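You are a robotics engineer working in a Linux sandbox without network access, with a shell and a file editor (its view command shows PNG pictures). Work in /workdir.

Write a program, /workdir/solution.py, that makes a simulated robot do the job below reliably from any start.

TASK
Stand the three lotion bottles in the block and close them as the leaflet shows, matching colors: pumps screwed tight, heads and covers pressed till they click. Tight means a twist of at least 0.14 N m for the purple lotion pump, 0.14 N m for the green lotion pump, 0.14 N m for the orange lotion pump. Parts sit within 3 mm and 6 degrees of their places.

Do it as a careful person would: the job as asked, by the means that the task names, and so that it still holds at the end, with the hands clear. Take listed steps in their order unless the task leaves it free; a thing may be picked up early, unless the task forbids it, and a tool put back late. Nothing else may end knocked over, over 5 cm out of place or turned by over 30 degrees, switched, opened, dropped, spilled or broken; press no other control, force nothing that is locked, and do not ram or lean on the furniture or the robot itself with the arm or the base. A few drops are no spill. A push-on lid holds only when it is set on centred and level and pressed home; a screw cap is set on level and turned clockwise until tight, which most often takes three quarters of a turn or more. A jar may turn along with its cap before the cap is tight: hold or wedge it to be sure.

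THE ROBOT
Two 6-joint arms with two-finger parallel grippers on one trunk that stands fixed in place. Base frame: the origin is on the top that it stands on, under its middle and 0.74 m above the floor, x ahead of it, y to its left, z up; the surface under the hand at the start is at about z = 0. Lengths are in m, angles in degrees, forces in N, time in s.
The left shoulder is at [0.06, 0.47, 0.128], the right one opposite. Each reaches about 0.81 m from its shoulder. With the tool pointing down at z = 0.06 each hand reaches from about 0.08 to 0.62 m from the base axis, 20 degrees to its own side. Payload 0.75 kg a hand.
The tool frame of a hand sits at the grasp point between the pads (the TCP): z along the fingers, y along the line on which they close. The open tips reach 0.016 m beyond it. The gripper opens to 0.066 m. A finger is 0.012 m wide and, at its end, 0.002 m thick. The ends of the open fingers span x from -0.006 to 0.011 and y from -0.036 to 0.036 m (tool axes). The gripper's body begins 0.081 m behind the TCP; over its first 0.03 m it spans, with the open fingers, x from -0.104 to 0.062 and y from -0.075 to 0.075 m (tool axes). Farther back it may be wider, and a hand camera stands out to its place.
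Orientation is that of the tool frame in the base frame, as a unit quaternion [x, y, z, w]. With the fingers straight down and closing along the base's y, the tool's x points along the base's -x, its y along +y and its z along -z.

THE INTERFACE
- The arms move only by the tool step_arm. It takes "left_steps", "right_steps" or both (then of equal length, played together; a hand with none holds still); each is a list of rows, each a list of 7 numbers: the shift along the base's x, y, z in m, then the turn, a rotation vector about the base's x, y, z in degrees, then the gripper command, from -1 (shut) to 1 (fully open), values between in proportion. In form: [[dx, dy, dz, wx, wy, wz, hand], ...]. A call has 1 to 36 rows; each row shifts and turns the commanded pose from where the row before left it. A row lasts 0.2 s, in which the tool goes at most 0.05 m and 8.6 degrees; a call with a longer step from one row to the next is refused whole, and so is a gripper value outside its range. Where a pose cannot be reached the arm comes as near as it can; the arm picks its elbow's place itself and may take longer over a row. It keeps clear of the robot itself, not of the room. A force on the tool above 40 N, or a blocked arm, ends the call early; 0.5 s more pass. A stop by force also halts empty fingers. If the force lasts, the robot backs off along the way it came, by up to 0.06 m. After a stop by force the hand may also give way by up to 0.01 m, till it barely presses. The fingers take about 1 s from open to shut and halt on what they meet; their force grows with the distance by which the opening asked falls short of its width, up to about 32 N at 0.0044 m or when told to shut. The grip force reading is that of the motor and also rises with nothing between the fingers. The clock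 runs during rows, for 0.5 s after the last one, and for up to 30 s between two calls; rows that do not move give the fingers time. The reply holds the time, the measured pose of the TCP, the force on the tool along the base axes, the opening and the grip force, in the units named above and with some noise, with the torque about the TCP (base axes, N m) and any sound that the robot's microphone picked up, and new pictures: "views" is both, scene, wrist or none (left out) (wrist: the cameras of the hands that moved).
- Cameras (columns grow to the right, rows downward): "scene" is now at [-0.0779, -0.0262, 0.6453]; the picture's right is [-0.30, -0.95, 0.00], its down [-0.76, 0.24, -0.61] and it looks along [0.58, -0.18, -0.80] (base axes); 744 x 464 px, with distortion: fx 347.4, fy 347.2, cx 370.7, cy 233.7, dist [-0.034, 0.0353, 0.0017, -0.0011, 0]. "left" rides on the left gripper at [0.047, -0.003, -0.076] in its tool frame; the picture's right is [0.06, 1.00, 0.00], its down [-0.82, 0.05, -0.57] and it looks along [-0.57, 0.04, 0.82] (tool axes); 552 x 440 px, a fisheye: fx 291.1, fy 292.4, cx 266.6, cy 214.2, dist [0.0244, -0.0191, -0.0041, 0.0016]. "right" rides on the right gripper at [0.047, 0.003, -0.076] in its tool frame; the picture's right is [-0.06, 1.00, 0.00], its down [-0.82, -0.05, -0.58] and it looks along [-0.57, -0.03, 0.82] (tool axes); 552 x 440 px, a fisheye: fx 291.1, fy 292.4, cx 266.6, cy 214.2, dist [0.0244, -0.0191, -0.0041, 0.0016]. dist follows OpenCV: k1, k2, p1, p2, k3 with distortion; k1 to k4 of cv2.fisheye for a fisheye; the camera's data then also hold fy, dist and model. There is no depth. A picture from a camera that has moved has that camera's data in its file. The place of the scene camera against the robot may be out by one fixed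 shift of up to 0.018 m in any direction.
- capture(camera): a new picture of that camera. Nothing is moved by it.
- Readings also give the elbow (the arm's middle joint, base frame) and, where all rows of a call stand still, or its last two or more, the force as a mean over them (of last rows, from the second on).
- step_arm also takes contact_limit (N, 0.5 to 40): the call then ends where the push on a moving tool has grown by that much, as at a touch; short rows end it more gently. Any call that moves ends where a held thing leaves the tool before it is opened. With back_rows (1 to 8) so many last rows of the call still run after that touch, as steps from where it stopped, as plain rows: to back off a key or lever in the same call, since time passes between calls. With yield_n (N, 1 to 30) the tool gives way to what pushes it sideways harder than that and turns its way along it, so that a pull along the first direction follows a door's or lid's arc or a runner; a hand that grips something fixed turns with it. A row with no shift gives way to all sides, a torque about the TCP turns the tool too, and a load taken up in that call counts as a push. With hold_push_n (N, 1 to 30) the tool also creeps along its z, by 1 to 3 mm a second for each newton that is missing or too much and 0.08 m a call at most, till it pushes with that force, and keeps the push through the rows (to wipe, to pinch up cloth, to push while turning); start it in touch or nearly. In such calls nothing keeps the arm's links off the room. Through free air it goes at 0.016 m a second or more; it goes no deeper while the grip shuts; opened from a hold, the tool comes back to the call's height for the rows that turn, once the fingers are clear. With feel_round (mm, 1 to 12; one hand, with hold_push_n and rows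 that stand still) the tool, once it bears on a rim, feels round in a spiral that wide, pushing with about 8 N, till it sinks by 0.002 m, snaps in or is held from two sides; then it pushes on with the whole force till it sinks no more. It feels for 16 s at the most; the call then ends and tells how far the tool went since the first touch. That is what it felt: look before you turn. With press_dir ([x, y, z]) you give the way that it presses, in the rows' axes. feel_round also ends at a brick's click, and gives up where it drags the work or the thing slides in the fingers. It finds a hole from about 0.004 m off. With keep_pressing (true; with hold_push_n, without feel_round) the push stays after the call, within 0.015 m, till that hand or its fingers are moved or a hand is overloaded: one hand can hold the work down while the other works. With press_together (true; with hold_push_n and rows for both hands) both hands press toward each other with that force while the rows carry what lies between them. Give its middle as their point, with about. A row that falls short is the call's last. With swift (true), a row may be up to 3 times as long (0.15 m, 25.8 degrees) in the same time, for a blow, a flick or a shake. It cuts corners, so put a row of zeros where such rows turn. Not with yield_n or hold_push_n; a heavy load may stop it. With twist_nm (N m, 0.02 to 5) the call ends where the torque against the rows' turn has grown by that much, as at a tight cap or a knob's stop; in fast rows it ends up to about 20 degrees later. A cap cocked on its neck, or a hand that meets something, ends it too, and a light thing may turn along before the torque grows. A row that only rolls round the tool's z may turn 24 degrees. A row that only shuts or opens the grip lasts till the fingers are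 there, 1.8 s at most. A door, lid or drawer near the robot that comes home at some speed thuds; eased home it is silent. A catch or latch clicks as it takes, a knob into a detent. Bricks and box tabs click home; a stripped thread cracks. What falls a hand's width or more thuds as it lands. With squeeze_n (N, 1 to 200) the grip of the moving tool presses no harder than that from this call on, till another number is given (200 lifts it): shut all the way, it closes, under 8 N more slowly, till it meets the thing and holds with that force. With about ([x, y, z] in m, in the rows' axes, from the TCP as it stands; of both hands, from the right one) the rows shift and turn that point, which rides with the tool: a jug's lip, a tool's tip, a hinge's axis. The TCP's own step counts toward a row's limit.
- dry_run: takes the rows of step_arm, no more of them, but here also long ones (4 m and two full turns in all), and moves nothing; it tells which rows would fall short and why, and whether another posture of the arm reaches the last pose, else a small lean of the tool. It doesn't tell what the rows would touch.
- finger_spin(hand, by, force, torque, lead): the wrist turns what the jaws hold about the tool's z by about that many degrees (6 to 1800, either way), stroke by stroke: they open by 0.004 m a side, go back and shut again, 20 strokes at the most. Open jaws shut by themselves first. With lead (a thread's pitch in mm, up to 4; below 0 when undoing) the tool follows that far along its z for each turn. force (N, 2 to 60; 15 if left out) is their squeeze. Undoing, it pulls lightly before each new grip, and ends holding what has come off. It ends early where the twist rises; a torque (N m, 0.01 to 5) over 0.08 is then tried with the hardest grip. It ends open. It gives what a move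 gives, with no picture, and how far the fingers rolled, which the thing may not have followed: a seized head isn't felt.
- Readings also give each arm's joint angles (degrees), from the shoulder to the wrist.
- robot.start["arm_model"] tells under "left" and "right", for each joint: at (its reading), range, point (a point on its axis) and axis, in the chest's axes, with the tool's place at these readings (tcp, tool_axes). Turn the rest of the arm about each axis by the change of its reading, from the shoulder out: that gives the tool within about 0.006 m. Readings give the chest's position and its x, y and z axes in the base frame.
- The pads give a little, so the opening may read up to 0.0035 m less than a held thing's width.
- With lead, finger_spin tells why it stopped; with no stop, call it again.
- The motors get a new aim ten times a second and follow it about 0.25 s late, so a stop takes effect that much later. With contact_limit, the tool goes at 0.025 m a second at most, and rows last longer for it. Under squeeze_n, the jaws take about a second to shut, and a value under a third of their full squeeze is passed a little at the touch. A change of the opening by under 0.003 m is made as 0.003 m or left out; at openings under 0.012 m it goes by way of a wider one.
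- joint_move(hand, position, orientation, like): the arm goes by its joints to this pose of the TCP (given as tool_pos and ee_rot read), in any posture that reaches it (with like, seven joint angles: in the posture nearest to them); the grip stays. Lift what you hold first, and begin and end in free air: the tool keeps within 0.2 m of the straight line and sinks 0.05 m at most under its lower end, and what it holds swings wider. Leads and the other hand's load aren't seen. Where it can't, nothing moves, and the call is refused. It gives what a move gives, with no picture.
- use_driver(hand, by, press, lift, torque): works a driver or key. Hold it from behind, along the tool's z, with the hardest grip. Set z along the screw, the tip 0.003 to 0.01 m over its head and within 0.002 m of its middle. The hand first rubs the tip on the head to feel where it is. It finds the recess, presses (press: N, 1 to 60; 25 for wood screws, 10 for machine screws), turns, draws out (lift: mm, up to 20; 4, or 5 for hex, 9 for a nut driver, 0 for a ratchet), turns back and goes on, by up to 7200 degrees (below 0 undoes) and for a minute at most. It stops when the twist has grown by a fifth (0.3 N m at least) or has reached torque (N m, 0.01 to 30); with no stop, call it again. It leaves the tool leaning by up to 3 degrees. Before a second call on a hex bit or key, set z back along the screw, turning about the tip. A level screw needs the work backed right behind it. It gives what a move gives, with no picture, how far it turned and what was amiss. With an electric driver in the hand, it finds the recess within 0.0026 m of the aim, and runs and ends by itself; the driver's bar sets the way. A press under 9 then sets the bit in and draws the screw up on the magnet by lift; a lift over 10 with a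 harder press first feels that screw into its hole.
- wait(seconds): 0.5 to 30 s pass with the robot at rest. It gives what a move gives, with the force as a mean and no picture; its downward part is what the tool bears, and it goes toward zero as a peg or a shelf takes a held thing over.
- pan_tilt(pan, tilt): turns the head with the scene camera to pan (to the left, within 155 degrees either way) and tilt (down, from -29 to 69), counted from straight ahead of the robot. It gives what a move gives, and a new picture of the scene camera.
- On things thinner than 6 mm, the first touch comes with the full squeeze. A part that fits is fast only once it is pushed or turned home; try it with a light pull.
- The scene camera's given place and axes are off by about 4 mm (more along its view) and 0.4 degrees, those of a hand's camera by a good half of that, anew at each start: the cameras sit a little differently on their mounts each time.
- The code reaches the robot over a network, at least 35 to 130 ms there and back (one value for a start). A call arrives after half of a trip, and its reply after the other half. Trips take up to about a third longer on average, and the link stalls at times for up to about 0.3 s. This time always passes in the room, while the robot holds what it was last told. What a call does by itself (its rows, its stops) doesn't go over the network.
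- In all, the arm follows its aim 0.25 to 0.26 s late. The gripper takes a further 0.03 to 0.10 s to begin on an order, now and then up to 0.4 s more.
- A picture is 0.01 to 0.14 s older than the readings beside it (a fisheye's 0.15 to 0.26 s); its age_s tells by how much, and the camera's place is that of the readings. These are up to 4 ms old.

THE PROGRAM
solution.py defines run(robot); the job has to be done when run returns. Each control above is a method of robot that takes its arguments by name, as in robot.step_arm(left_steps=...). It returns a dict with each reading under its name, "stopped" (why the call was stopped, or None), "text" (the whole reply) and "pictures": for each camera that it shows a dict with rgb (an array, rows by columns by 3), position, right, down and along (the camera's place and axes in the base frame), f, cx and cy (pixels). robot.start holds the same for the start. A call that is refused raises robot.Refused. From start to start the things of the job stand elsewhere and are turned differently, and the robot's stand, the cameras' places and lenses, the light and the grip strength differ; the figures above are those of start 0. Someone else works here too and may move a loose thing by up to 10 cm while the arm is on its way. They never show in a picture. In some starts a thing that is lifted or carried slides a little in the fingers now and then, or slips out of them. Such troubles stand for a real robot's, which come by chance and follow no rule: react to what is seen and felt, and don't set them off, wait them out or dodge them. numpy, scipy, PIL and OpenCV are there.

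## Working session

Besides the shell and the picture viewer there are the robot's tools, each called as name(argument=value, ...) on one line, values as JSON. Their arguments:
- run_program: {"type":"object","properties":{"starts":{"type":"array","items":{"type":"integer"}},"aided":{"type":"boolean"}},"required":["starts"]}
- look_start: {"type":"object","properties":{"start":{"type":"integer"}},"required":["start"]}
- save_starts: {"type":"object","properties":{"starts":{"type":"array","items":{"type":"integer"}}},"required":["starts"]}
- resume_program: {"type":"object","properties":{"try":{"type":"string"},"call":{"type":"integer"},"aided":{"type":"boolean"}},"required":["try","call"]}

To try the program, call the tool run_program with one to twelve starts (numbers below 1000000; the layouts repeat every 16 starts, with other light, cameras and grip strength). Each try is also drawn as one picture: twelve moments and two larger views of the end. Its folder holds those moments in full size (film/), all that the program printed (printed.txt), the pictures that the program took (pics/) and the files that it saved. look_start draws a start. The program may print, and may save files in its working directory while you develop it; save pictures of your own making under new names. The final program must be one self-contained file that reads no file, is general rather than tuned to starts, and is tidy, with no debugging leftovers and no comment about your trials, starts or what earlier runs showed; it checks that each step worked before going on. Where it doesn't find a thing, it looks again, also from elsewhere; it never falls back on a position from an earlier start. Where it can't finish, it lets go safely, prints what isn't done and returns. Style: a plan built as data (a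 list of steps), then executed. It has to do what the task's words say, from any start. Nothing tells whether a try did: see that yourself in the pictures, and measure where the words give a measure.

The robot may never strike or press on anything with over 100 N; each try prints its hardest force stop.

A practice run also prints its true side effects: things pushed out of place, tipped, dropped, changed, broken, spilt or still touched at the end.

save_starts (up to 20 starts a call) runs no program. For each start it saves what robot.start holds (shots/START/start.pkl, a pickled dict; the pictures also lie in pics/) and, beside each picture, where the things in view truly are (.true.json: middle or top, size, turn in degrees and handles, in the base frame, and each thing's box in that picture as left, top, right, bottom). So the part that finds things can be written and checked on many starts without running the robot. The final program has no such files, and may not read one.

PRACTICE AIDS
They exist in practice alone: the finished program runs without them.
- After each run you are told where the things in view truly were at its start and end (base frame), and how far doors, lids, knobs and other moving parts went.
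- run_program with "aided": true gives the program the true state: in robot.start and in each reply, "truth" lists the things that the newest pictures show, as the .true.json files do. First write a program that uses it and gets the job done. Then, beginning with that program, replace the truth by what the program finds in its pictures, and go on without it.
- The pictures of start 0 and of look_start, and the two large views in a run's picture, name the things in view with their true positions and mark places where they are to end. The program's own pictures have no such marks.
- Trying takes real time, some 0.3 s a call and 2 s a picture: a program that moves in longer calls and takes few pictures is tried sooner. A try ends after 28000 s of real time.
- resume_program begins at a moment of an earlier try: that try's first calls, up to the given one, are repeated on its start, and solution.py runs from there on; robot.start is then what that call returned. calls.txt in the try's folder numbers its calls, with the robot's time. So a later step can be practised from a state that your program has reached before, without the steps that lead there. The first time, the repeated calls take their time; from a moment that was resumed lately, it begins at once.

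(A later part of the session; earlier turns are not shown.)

```bash
cd /workdir && ls && cat build.sh && wc -l src/*
```

```text
__pycache__
build.sh
dev
exp
mkexp.sh
pics
runs
shots
solution.py
src
start0
tmp
#!/bin/bash
# build.sh [final]
cd /workdir
if [ "$1" = final ]; then cat src/[a-g]_*.py | grep -v '^ *self\.note(' > solution.py
else cat src/[a-g]_*.py dev/notes.py dev/tail.py > solution.py; fi
python3 -m py_compile solution.py && wc -l solution.py
   135 src/a_math.py
   177 src/b_camera.py
   320 src/c_fixtures.py
   348 src/d_parts.py
   192 src/e_arm.py
   379 src/f_plan.py
   579 src/g_steps.py
  2130 total
```

```bash
cd /workdir && diff -r tmp/src_032 src
```

```text
diff -r tmp/src_032/b_camera.py src/b_camera.py
57c57
< HUES = {"purple": (264, 16, (0.10, 0.22, 0.30, 0.38)), "green": (138, 20, (0.10, 0.18, 0.24, 0.33)),
---
> HUES = {"purple": (274, 26, (0.10, 0.22, 0.30, 0.38)), "green": (120, 38, (0.09, 0.16, 0.22, 0.30)),
diff -r tmp/src_032/d_parts.py src/d_parts.py
334c334
<     """Finds each part on its seat or anywhere on the table; where one is not found, its pose is None."""
---
>     """Finds each part on its seat or anywhere on the table, the clear cases first; the others keep no pose."""
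337,339c337,340
<     for kind, size in sizes.items():
<         for part in (p for p in seats if p.kind == kind):
<             part.T, part.quality = None, 0.0
---
>     for part in seats:
>         part.T, part.quality = None, 0.0
>     for least, (kind, size) in itertools.product((0.5, 0.3), sizes.items()):
>         for part in (p for p in seats if p.kind == kind and p.T is None):
341c342
<                 if quality > max(part.quality, 0.3):
---
>                 if quality > max(part.quality, least):
diff -r tmp/src_032/f_plan.py src/f_plan.py
365c365
<         """The hand and tool pose whose camera shows the part best from the given direction."""
---
>         """The hand and tool pose, well above the table, whose camera shows the part best from the given direction."""
368c368,369
<                           for R in turns for distance in (0.16, 0.2, 0.25)])
---
>                           for R in turns for distance in (0.16, 0.19, 0.22, 0.25)])
>         tools = tools[tools[:, 2, 3] > 0.07]
diff -r tmp/src_032/g_steps.py src/g_steps.py
21,24c21,24
< RECIPE = (("bottle", ("place",)),
<           ("pump", ("place", "screw")),
<           ("head", ("place", "press")),
<           ("cover", ("place", "press")))
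---
> RECIPE = (("bottle", ("locate", "place")),
>           ("pump", ("locate", "place", "screw")),
>           ("head", ("locate", "place", "press")),
>           ("cover", ("locate", "place", "press")))
273a274
>         seats = {part: self.seat_pose(part, SEATS[part.kind].loose) for part in parts}
275,277c276
<             for part in parts:
<                 part.T = None
<             find_parts({part: self.seat_pose(part, SEATS[part.kind].loose) for part in parts}, views, self.solids())
---
>             find_parts(seats, views, self.solids(*parts))
285c284
<             part.T = part.T if part.quality > 0.4 else None
---
>             part.T = part.T if part.quality > 0.42 - 0.04 * part.failures else None
425,430c424,428
<         """Sets down what a hand holds, and takes both hands out of the way."""
<         hold = self.hold
<         if hold and hold.is_firm and "left the tool" not in str(self.link.state["stopped"]):
<             with contextlib.suppress(*SETBACKS):
<                 self.put_away(hold)
<         if self.hold:
---
>         """Sets down what a hand holds, to be searched for anew, and takes both hands out of the way."""
>         if hold := self.hold:
>             if hold.is_firm and "left the tool" not in str(self.link.state["stopped"]):
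>                 with contextlib.suppress(*SETBACKS):
>                     self.put_away(hold)
448a447,451
>     @staticmethod
>     def locate(part):
>         if part.T is None:
>             raise Trouble(f"the {part} was not found")
> 
538c541,542
<         steps = [Step("set_aside", part) for part in self.in_the_way() if part.failures < 2]
---
>         steps = [Step("locate", part) for part in self.parts.values() if part.T is None and not part.failures]
>         steps += [Step("set_aside", part) for part in self.in_the_way() if part.failures < 2]
548,549d551
<                 if step.part.T is None:
<                     raise Trouble(f"the {step.part} was not found")
```

```bash
cd /workdir && cat src/g_steps.py
```

```text
# ---------------------------------------------------------------- the job

@dataclass
class Seat:
    """Where a kind of part ends, and how it gets there. All heights but the first count from that place."""
    height: float  # of its origin over the pocket's floor
    loose: float  # where it rests before it is fastened
    entry: float  # where it can catch on a rim
    clear: float  # where it is free of what is below
    lean: float  # the most that the hand may lean, in degrees
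    push: float  # the force with which it is set on
    base: str  # the part that it goes on


SEATS = {"bottle": Seat(0.035, 0.0, 0.0238, 0.05, 46, 5, None),
         "pump": Seat(0.07955, 0.005, 0.01475, 0.085, 61, 5, "bottle"),
         "head": Seat(0.1093, 0.002, 0.0065, 0.026, 46, 14, "pump"),
         "cover": Seat(0.1058, 0.002, 0.006, 0.042, 46, 14, "head")}
RECIPE = (("bottle", ("locate", "place")),
          ("pump", ("locate", "place", "screw")),
          ("head", ("locate", "place", "press")),
          ("cover", ("locate", "place", "press")))
TWIST, PITCH, PRESSES = 0.2, 0.0033, (15, 23, 30)
TRIES, ROUNDS = 6, 24

PARK = (0.30, 0.42, 0.25, 0, 0)
SURVEY = np.array([(0.40, 0.16, 0.19, -15, -8), (0.25, 0.04, 0.19, 35, -10), (0.30, 0.14, 0.20, 75, -10),
                   (0.12, 0.16, 0.20, 80, 0), (0.15, 0.12, 0.21, -75, 10), (0.25, 0.26, 0.20, -178, -5),
                   (0.22, 0.28, 0.22, -25, 0), (0.36, 0.36, 0.19, -90, 12), (0.47, 0.27, 0.19, -140, -12),
                   (0.42, 0.12, 0.19, -175, -15)])
UNSEEN = box((0.3, 0, 0), (0.32, 0.45, 0.145))


def mirrored(hand, x, y, z, yaw, lean):
    """A tool pose given for the left arm, for either arm."""
    return pose((x, -SIDE[hand] * y, z), downward(-SIDE[hand] * yaw * DEG, lean * DEG))


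@dataclass
class Hold:
    """A part in a hand; `grip` is its pose in the tool's axes."""
    arm: Arm
    part: Part
    grip: np.ndarray
    width: float
    down: np.ndarray  # where gravity pointed, in the tool's axes, when the part was last seen
    pushed: bool = False  # whether it has been pushed against something since, and so may have turned

    @property
    def is_firm(self):
        return abs(self.arm.width + 0.001 - self.width) < 0.004


@dataclass
class Step:
    action: str
    part: Part


class Job:
    def __init__(self, robot):
        self.link, self.calibration = Link(robot), Calibration()
        self.arms = {hand: Arm(self.link, hand, self.calibration) for hand in HANDS}
        self.parts = {(colour, kind): Part(colour, kind) for kind in SHAPES for colour in COLOURS}
        self.hold, self.chance = None, np.random.default_rng(0)

    # ------------------------------------------------------------ what stands where

    def other(self, arm):
        return next(a for a in self.arms.values() if a is not arm)

    def base(self, part):
        return self.parts.get((part.colour, SEATS[part.kind].base))

    def seat_pose(self, part, above=0.0):
        return self.calibration.place("block") @ pose(POCKETS[part.colour] + (SEATS[part.kind].height + above) * Z)

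    def seat(self, part):
        seat = SEATS[part.kind]
        return Site(self.seat_pose(part, seat.loose), np.array([(seat.clear - seat.loose) * Z]), seat.lean * DEG, True)

    def over_seat(self, part):
        """How high the part stands over its final place; infinite if it is anywhere else."""
        if part.T is None:
            return np.inf
        miss = inv(self.seat_pose(part)) @ part.T
        straight = miss[2, 2] > np.cos(25 * DEG) and (part.shape.round or miss[0, 0] > np.cos(20 * DEG))
        return miss[2, 3] if straight and norm(miss[:2, 3]) < 0.004 and miss[2, 3] > -0.004 else np.inf

    def is_set_on(self, part):
        seat = SEATS[part.kind]
        return self.over_seat(part) < (seat.loose + seat.entry) / 2

    def part_solids(self, *without):
        return [s for part in self.parts.values() if part not in without for s in part.solids]

    def solids(self, *without):
        return self.calibration.solids() + self.part_solids(*without)

    def planner(self, part, extra=()):
        stand = [Solid(s.T, s.half + GUARD * (s.half[2] > 0.05), True) for s in STAND]
        fixtures = self.calibration.solids(["block", "rack", "leaflet"])
        obstacles = [*fixtures, *self.part_solids(part), *stand, *WALLS, *extra]
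        parked = {hand: arm_solids(other, mirrored(other, *PARK)) for hand, other in zip(HANDS, HANDS[::-1])}
        return Planner(self.calibration, part, obstacles, parked, self.chance if part.failures else None)

    # ------------------------------------------------------------ moving and looking

    def travel(self, arm, T, extra=()):
        """Takes the hand, with what it holds, through free air to T."""
        balls, held = hand_balls(round(max(arm.opening, arm.width), 3)), []
        if self.hold and self.hold.arm is arm:
            held, own = [self.hold.part], self.hold.part.shape.balls
            balls = np.vstack([balls, np.c_[carry(self.hold.grip, own[:, :3]), own[:, 3]]])
        other = self.other(arm)
        solids = [TABLE, *STAND, *WALLS, *self.solids(*held), *arm_solids(other.hand, other.pose), *extra]
        for margin in (0.022, 0.014, 0.008, 0.004) if np.isfinite(arm.joints(T)).all() else ():
            path = free_path(arm, arm.joints(T), balls, solids, self.chance, margin)
            if path is not None:
                return arm.follow(path)
        raise Trouble(f"the {arm.hand} arm has no free way", (arm.hand, T))

    def park(self, arm, extra=()):
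        T = mirrored(arm.hand, *PARK)
        if norm(arm.pose[:3, 3] - T[:3, 3]) > 0.03:
            arm.opening = min(arm.opening, arm.width)
            self.travel(arm, T, extra)

    def call_in(self, hand):
        """The arm of this hand, with the other one out of its way."""
        self.park(self.other(self.arms[hand]))
        return self.arms[hand]

    @contextlib.contextmanager
    def block_measured(self):
        """Lets the parts that stand in the block go along with it while its place is measured."""
        riders, before = [p for p in self.parts.values() if self.is_set_on(p)], self.calibration.place("block")
        yield
        for part in riders:
            part.T = self.seat_pose(part) if part.done else self.calibration.place("block") @ inv(before) @ part.T

    def look(self, arm):
        """Takes a picture with the arm's camera and refines the calibration by it."""
        view = arm.take_picture()
        view.screens = arm_solids(self.other(arm).hand, self.other(arm).pose)
        if self.hold:
            self.hold.part.T = arm.pose @ self.hold.grip
        self.calibration.drift(arm.hand)
        with self.block_measured():
            view.met = self.calibration.update(view, self.part_solids())
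        view.to_arm = self.calibration.camera(view) @ inv(view.T)
        self.calibration.balance(view)
        return view

    def watch(self, arm):
        """Takes a picture, in which block and rack have to be where they were."""
        view = self.look(arm)
        for name in ("block", "rack"):
            if len(view.met[name]) >= 40 and view.met[name].mean() < 0.25:
                raise Trouble(f"the {name} is not where it was")
        return view

    def refit(self, part, view, prior):
        """Corrects the part's pose by a picture; the part has to be near if that place is in plain sight."""
        solids = self.solids(part)
        T, quality = fit(part, part.T, [view], solids, prior)
        if quality < 0.5 and not self.is_set_on(part):
            nearby = [shifted(part.T, rot(Z * turn) @ X * far) for turn in ANGLES[::6] for far in (0.007, 0.014)]
            there, better = max((fit(part, start, [view], solids, prior) for start in nearby), key=lambda f: f[1])
            T, quality = (there, better) if better > max(quality + 0.15, 0.5) else (T, quality)
        self.note("refit", part, T, quality)
        part.quality = quality
        if quality > (0.24 if norm(T[:3, 3] - part.middle) < 0.002 else 0.33):
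            part.T = T
        elif (outline(part, part.T, view, solids)[:, 9:11] == 0).all(1).sum() >= 12:
            raise Trouble(f"the {part} is not where it should be")

    def check_hold(self, view):
        """Measures how the part sits in the fingers. Returns how far it has slid, at its ends."""
        hold, part = self.hold, self.hold.part
        if not hold.is_firm:
            raise Trouble(f"the {part} is not in the fingers")
        tool, solids = inv(view.to_arm) @ hold.arm.pose, self.solids(part)

        def best_fit(moves, turn, shift):
            prior = spread((1, turn, 1), (shift, 0.0008, shift), tool[:3, :3])
            reaches = (0.004, 0.003, 0.002, 0.0012, 0.0006)
            starts = [tool @ move @ hold.grip for move in moves]
            return max((fit(part, start, [view], solids, prior, reaches) for start in starts), key=lambda f: f[1])

        down = unit(-tool[2, :3] * [1, 0, 1])
        ways = [down] + [hold.down] * bool(hold.down @ down < 0.98)
        slides = [pose(way * far) for way in ways for far in np.arange(0.004, 0.025, 0.004)]
        pivots = [pose(PAD - down * rise, rot(Y * turn)) @ pose(-PAD) for turn in ANGLES[19:30] for rise in (0, 0.004)]
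        T, quality = best_fit([np.eye(4)], 1.5, 0.0015)
        self.note("hold", part, T, quality, tool @ hold.grip)
        for moves, turn in ((slides, 0.5), (pivots, 5)):
            if moves is slides or hold.pushed or quality < 0.2:
                moved, better = best_fit(moves, turn, 0.003)
                if better > max(quality + 0.1, 0.35):
                    T, quality = moved, better
                    self.note("hold", part, moved, better, tool @ hold.grip)
        ends = np.outer([part.shape.bottom, part.shape.top], Z)
        before, hold.grip, hold.down, hold.pushed = hold.grip, inv(tool) @ T, down, False
        return norm(carry(hold.grip, ends) - carry(before, ends)).max()

    def look_at(self, part, side):
        hand, tool = self.planner(part).viewpoint(side)
        arm = self.call_in(hand)
        arm.opening = FULL_OPENING
        self.travel(arm, tool)
        return self.look(arm)

    def sweep(self, arm, attempt):
        """Takes the hand's camera over its half of the table; later attempts vary the viewpoints."""
        arm.opening, views = FULL_OPENING, []
        for stop in SURVEY + (attempt > 0) * self.chance.uniform(-1, 1, SURVEY.shape) * [0.025, 0.04, 0, 12, 4]:
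            with contextlib.suppress(Trouble):
                self.travel(arm, mirrored(arm.hand, *stop), [UNSEEN])
                views.append(self.look(arm))
        self.park(arm, [UNSEEN])
        met = np.concatenate([[0], *(m for view in views for m in view.met.values())])
        if met.mean() < 0.68 - 0.04 * attempt:
            self.calibration.forget(arm.hand)
            raise Trouble(f"the {arm.hand} camera's pictures do not agree")
        return views

    def survey(self, attempt):
        """Looks over the whole table with the head, then with each hand, and finds all parts."""
        for arm in self.arms.values():
            self.park(arm, [UNSEEN])
        pan = 4 + (attempt > 0) * self.chance.uniform(-4, 4)
        overview = View("scene", self.link.call("pan_tilt", pan=pan, tilt=54)["pictures"]["scene"])
        self.calibration.balance(overview)
        with self.block_measured():
            for name in FIXTURES:
                known = self.calibration.confirm_fixture(overview, name)
                if not (known or self.calibration.find_fixture(overview, name)):
                    raise Trouble(f"the {name} was not found")
        views = [overview] + [view for arm in self.arms.values() for view in self.sweep(arm, attempt)]
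        for view in views:
            self.calibration.update(view, keep=False)
            self.calibration.balance(view)
        self.find(self.review(views), views)
        for part in self.parts.values():
            part.gap = min(part.gap, self.over_seat(part)) if self.is_set_on(part) else np.inf

    def review(self, views):
        """Confirms the parts that are known, from the top of each bottle down. Returns the others."""
        lost = []
        for colour in COLOURS:
            capped = False
            for part in (self.parts[colour, kind] for kind in reversed(SHAPES)):
                if not (capped and part.done) and not self.confirm(part, views):
                    part.T, part.done = None, False
                    lost.append(part)
                capped |= self.is_set_on(part)
        return lost

    def confirm(self, part, views):
        """Whether the part is still about where it was last; refines its pose."""
        if part.T is None:
            return False
        T, quality = fit_again(part, part.T, views, self.solids(part))
        self.note("confirm", part, T, quality)
        part.T = T
        part.done &= self.is_set_on(part)
        return quality > (0.4 if part.done else 0.5)

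    def find(self, parts, views):
        """Searches for the parts; looks closely at those whose pose, label or open end is in doubt."""
        seats = {part: self.seat_pose(part, SEATS[part.kind].loose) for part in parts}
        for closer in (True, False):
            find_parts(seats, views, self.solids(*parts))
            vague = [p for p in parts if closer and p.T is not None and p.quality < 0.55]
            for part, way in itertools.product(vague, ANGLES[::16]):
                with contextlib.suppress(Trouble):
                    views.append(self.look_at(part, rot(Z * way) @ unit(X + Z)))
            if not vague:
                break
        for part in parts:
            part.T = part.T if part.quality > 0.42 - 0.04 * part.failures else None
        for part in (p for p in parts if p.T is not None):
            faces = [-Z, Z] if part.shape.round else [-X, X, -Y, Y]
            for side in [part.T[:3, :3] @ face for face in faces]:
                if orient(part, views, self.solids(part)) < 0.6 and side[2] > -0.5:
                    with contextlib.suppress(Trouble):
                        views.append(self.look_at(part, side))
            self.note("found", part, part.T, part.quality, orient(part, views, self.solids(part)))

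    # ------------------------------------------------------------ handling

    def aim(self, arm, part, tool, opening):
        """Takes the open hand to before the part. Returns the tool pose, corrected by a look from there."""
        arm.opening = opening
        self.travel(arm, arm.eased(withdrawn(part.shape, tool)))
        view, before = self.watch(arm), part.T
        self.refit(part, view, spread((0.7, 0.7, 5) if part.upright else (2, 2, 5), (0.003, 0.003, 0.001)))
        return view.to_arm @ part.T @ inv(before) @ tool

    def reach_for(self, arm, part, tool, across=0.001, along=0.0012):
        near = withdrawn(part.shape, tool, 0.6)
        arm.move(near)
        arm.settle(near, 0.0015, 0.006, 2)
        arm.move(withdrawn(part.shape, tool, 0.04), 0.005)
        arm.settle(tool, across, along)

    def grip(self, arm, part, width):
        arm.set_jaws(0, squeeze_n=part.shape.squeeze)
        if abs(arm.width + 0.001 - width) > 0.003:
            raise Trouble(f"the fingers did not close on the {part} as they should")

    def pick(self, part, direct=True):
        """Lifts the part with the grasp that its route begins with. Returns the site to take it to."""
        for _ in range(3):
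            site, grasp, goal = self.planner(part).route(self.seat(part), direct)
            arm, part.T = self.call_in(grasp.hand), site.T
            tool = self.aim(arm, part, grasp.tool, grasp.opening)
            if norm(tool[:3, 3] - grasp.tool[:3, 3]) < 0.005:
                break
        else:
            raise Trouble(f"the {part} does not keep still")
        self.reach_for(arm, part, tool)
        self.grip(arm, part, grasp.width)
        tool = arm.pose
        grip = inv(tool) @ part.T
        grip[1, 3] -= carry(grip, grip[:3, 2] @ (PAD - grip[:3, 3]) * Z)[1]
        self.hold, arm.load = Hold(arm, part, grip, grasp.width, unit(-tool[2, :3] * [1, 0, 1])), part.shape.weight
        for shift in site.way_out:
            arm.move(shifted(tool, shift), 0.006)
        self.check_hold(self.look(arm))
        return goal if np.isfinite(self.planner(part).release(self.hold, goal).cost) else self.spare_site()

    def spare_site(self):
        """The free spot on which the held part can best be set down."""
        planner = self.planner(self.hold.part)
        sites = planner.stations()
        costs = [planner.release(self.hold, site).cost for site in sites]
        if not np.isfinite(costs).any():
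            raise Trouble(f"there is no room for the {self.hold.part}")
        return sites[np.argmin(costs)]

    def carry_to(self, site):
        """Takes the held part to above a site. Returns how to leave it there, and the view from above."""
        hold = self.hold
        for _ in range(3):
            release = self.planner(hold.part).release(hold, site)
            if not np.isfinite(release.cost):
                break
            placed = release.tool @ hold.grip
            self.travel(hold.arm, shifted(release.tool, site.way_out[-1]))
            view = self.watch(hold.arm)
            if self.check_hold(view) < 0.005:
                release.tool = placed @ inv(hold.grip)
                return release, view
        raise Trouble(f"the {hold.part} sits badly in the fingers")

    def lower(self, arm, tool, above):
        """Goes straight down to a height over a tool pose, and arrives there going down."""
        arm.move(pose((*tool[:2, 3], arm.pose[2, 3] - 0.003), tool[:3, :3]), 0.003)
        arm.move(shifted(tool, (above + 0.006) * Z), 0.006)
        arm.settle(shifted(tool, (above + 0.005) * Z), 0.0006, 0.0015)
        arm.move(shifted(tool, above * Z), 0.002)

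    def let_go(self, opening):
        """Opens the hand, draws it back and sees where the part has come to rest."""
        arm, part = self.hold.arm, self.hold.part
        part.T, tool = arm.pose @ self.hold.grip, arm.pose
        arm.set_jaws(opening)
        self.hold, arm.load = None, 0.0
        arm.move(withdrawn(part.shape, tool))
        return self.look(arm)

    def set_down(self, site):
        part = self.hold.part
        release, _ = self.carry_to(site)
        self.lower(self.hold.arm, release.tool, 0.0)
        placed = release.tool @ self.hold.grip
        view = self.let_go(release.opening)
        part.T = placed
        self.refit(part, view, spread((2, 2, 8), (0.006, 0.006, 0.001)))

    def feel_in(self, tool):
        """Lowers the held part onto its seat and feels for the fit. Returns whether it went in."""
        arm, part, snaps = self.hold.arm, self.hold.part, self.link.snaps
        seat, self.hold.pushed = SEATS[part.kind], True
        rim = seat.entry - seat.loose
        with contextlib.suppress(Trouble):
            self.lower(arm, tool, rim + 0.002)
            arm.push(seat.push, feel_round=3)
            self.note("felt", part, arm.pose, 0, tool, arm.last_push)
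        miss = (arm.pose - tool)[:3, 3]
        return self.link.snaps > snaps or -0.007 < miss[2] < rim / 2 and norm(miss[:2]) < 0.6 * part.shape.half[0]

    def set_on(self, site):
        """Puts the held part into its pocket, or onto the part below it; if it catches, lifts it and aims again."""
        arm, part = self.hold.arm, self.hold.part
        seat, base, snaps = SEATS[part.kind], self.base(part), self.link.snaps
        for _ in range(3):
            release, view = self.carry_to(site)
            target = self.seat_pose(part, seat.loose)
            if base:
                with contextlib.suppress(Trouble):
                    self.refit(base, view, spread(0.5, (0.001, 0.001, 0.0005)))
                target = shifted(target, (base.middle - self.seat_pose(base)[:3, 3]) * [1, 1, 0])
            tool = view.to_arm @ target @ inv(site.T) @ release.tool
            if self.feel_in(tool):
                break
            arm.move(shifted(arm.pose, site.way_out[-1] + (tool - arm.pose)[2, 3] * Z), 0.006)
        else:
            raise Trouble(f"the {part} does not go in")
        clicked = self.link.snaps > snaps
        view = self.let_go(release.opening)
        part.gap = 0 if clicked else seat.loose
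        part.T = self.seat_pose(part, part.gap)
        self.refit(part, view, spread(2, (0.001, 0.001, 0.006)))
        if not self.is_set_on(part):
            raise Trouble(f"the {part} does not sit right")
        part.done = clicked or base is None

    def recover(self):
        """Sets down what a hand holds, to be searched for anew, and takes both hands out of the way."""
        if hold := self.hold:
            if hold.is_firm and "left the tool" not in str(self.link.state["stopped"]):
                with contextlib.suppress(*SETBACKS):
                    self.put_away(hold)
            self.hold, hold.part.T = None, None
        for arm in self.arms.values():
            arm.load = 0.0
            with contextlib.suppress(*SETBACKS):
                if arm.opening == 0 and arm.width > 0.002:
                    arm.set_jaws(min(arm.width + 0.012, FULL_OPENING))
                if arm.pose[2, 3] < 0.17:
                    arm.move(arm.pose @ pose(-0.04 * Z))

    def put_away(self, hold):
        self.check_hold(self.look(hold.arm))
        release = self.planner(hold.part).release(hold, self.spare_site())
        self.travel(hold.arm, shifted(release.tool, 0.035 * Z))
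        hold.arm.move(release.tool, 0.003, may_stop=True)
        self.let_go(release.opening)

    # ------------------------------------------------------------ the steps of the plan

    @staticmethod
    def locate(part):
        if part.T is None:
            raise Trouble(f"the {part} was not found")

    def set_aside(self, part):
        """Moves a part to a free spot while it can still be reached."""
        self.set_down(self.pick(part, direct=False))

    def place(self, part):
        for _ in range(5):
            if self.is_set_on(part):
                part.done |= part.kind == "bottle"
                return
            site = self.pick(part)
            (self.set_on if site.seat else self.set_down)(site)
        raise Trouble(f"the {part} did not get to its place")

    def stroke(self, part):
        """Grips the pump and turns it as far as the wrist goes. Returns the angle, and whether the twist stopped it."""
        part.T = self.seat_pose(part, max(part.gap, 0))
        hand, tools = self.planner(part).stroke(self.seat_pose(part)[:3, 3])
        arm, width = self.call_in(hand), part.shape.grips[0][2]
        aimed = self.aim(arm, part, tools[0], width + 0.016)
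        if part.quality < 0.25 or not self.is_set_on(part):
            raise Trouble(f"the {part} does not sit right")
        tools = tools + pose((aimed - tools[0])[:3, 3] * [1, 1, 0]) - np.eye(4)
        self.reach_for(arm, part, tools[0], 0.0012, 0.003)
        path = arm.pose @ inv(tools[0]) @ tools
        twists = arm.commands(arm.leading(arm.joint_path(path[1:])))
        self.grip(arm, part, width)
        reply = arm.play(twists, may_stop=True, twist_nm=TWIST, hold_push_n=3, press_dir=[0, 0, -1])
        done = norm(arm.pose[:3, 0] - path[:, :3, 0]).argmin()
        self.note("stroke", part, arm.pose, done * 7.5, path[done], reply)
        angle = ANGLES[done] - ANGLES[0]
        part.gap -= PITCH * angle / (2 * np.pi)
        arm.set_jaws(width + 0.016)
        arm.move(withdrawn(part.shape, tools[done], 0.5))
        arm.move(arm.eased(withdrawn(part.shape, tools[done])))
        return angle, "torque grew" in str(reply["stopped"])

    def screw(self, part):
        """Turns the pump clockwise, stroke by stroke, until it is down and resists the full twist twice running."""
        stalls = 0
        for _ in range(16):
            angle, stalled = self.stroke(part)
            stalls = stalled * (1 + stalls * (angle < 30 * DEG))
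            if stalls == 2:
                break
        else:
            raise Trouble(f"the {part} does not tighten")
        if part.gap > 0.0018:
            raise Trouble(f"the {part} is not screwed down")
        part.T, part.done = self.seat_pose(part), True

    def press(self, part):
        """Presses on the part with shut fingers, harder each time, until it clicks."""
        if part.done:
            return
        site = Site(pose(part.middle), np.array([0.02 * Z]), 31 * DEG, True)
        tips = np.array([grasp_pose((part.shape.top + 0.001, 0), 0, lean) for lean in ANGLES[20:29]])
        grasp = self.planner(part).choose(site, (site.T @ about_axis(part.shape) @ tips[:, None]).reshape(-1, 4, 4), 0)
        if not np.isfinite(grasp.cost):
            raise Trouble(f"no hand can press the {part}")
        arm, snaps = self.call_in(grasp.hand), self.link.snaps
        arm.opening = 0
        self.travel(arm, shifted(grasp.tool, 0.025 * Z))
        self.lower(arm, grasp.tool, 0.002)
        for force in PRESSES:
            if self.link.snaps == snaps:
                arm.push(force, 12)
                self.note("press", part, arm.pose, force, grasp.tool, arm.last_push)
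        arm.move(shifted(arm.pose, 0.03 * Z))
        if self.link.snaps == snaps and part.gap > 0.001:
            raise Trouble(f"the {part} did not click")
        part.T, part.gap, part.done = self.seat_pose(part), 0, True

    # ------------------------------------------------------------ the plan

    def in_the_way(self):
        """The loose parts that will be much harder to take once the bottles stand in the block."""
        bottles = [p for p in self.parts.values() if p.kind == "bottle" and not p.done]
        standing = [s.placed(self.seat_pose(p)) for p in bottles for s in p.shape.solids]
        near = [p for p in self.parts.values() if p.kind != "bottle" and p.T is not None and not self.is_set_on(p)
                and any(s.distance(p.middle) < 0.1 for s in standing)]
        return [p for p in near if self.planner(p, standing).difficulty > max(self.planner(p).difficulty + 0.4, 0.9)]

    def is_due(self, part):
        """Whether the part is still to be done, and neither it nor a part below it has been given up."""
        base = self.base(part)
        return not part.done and part.failures < TRIES and (base is None or base.done or self.is_due(base))

    def plan(self):
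        """The steps that are left, in the leaflet's order; within a kind, the easiest part goes first."""
        steps = [Step("locate", part) for part in self.parts.values() if part.T is None and not part.failures]
        steps += [Step("set_aside", part) for part in self.in_the_way() if part.failures < 2]
        for kind, actions in RECIPE:
            parts = [p for p in self.parts.values() if p.kind == kind and self.is_due(p)]
            parts.sort(key=lambda p: (p.failures, 9 if p.T is None else self.planner(p).difficulty))
            steps += [Step(action, part) for part in parts for action in actions]
        return steps

    def execute(self, steps):
        for step in steps:
            try:
                self.note("step", step.part, step.action)
                getattr(self, step.action)(step.part)
            except SETBACKS as trouble:
                step.part.failures += 1
                step.part.blocked += getattr(trouble, "blocked", ())
                raise

    def work(self):
        """Looks, plans and acts until a last look shows that nothing is left to do."""
        for attempt in range(ROUNDS):
            try:
                self.survey(attempt)
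                steps = self.plan()
                if not steps:
                    break
                self.execute(steps)
            except SETBACKS as trouble:
                print(f"Looking again: {trouble}.")
                self.recover()
        for arm in self.arms.values():
            with contextlib.suppress(*SETBACKS):
                self.park(arm)
        left = [str(part) for part in self.parts.values() if not part.done]
        print("Not done: " + ", ".join(left) + "." if left else "All three bottles are closed.")


def run(robot):
    Job(robot).work()
```

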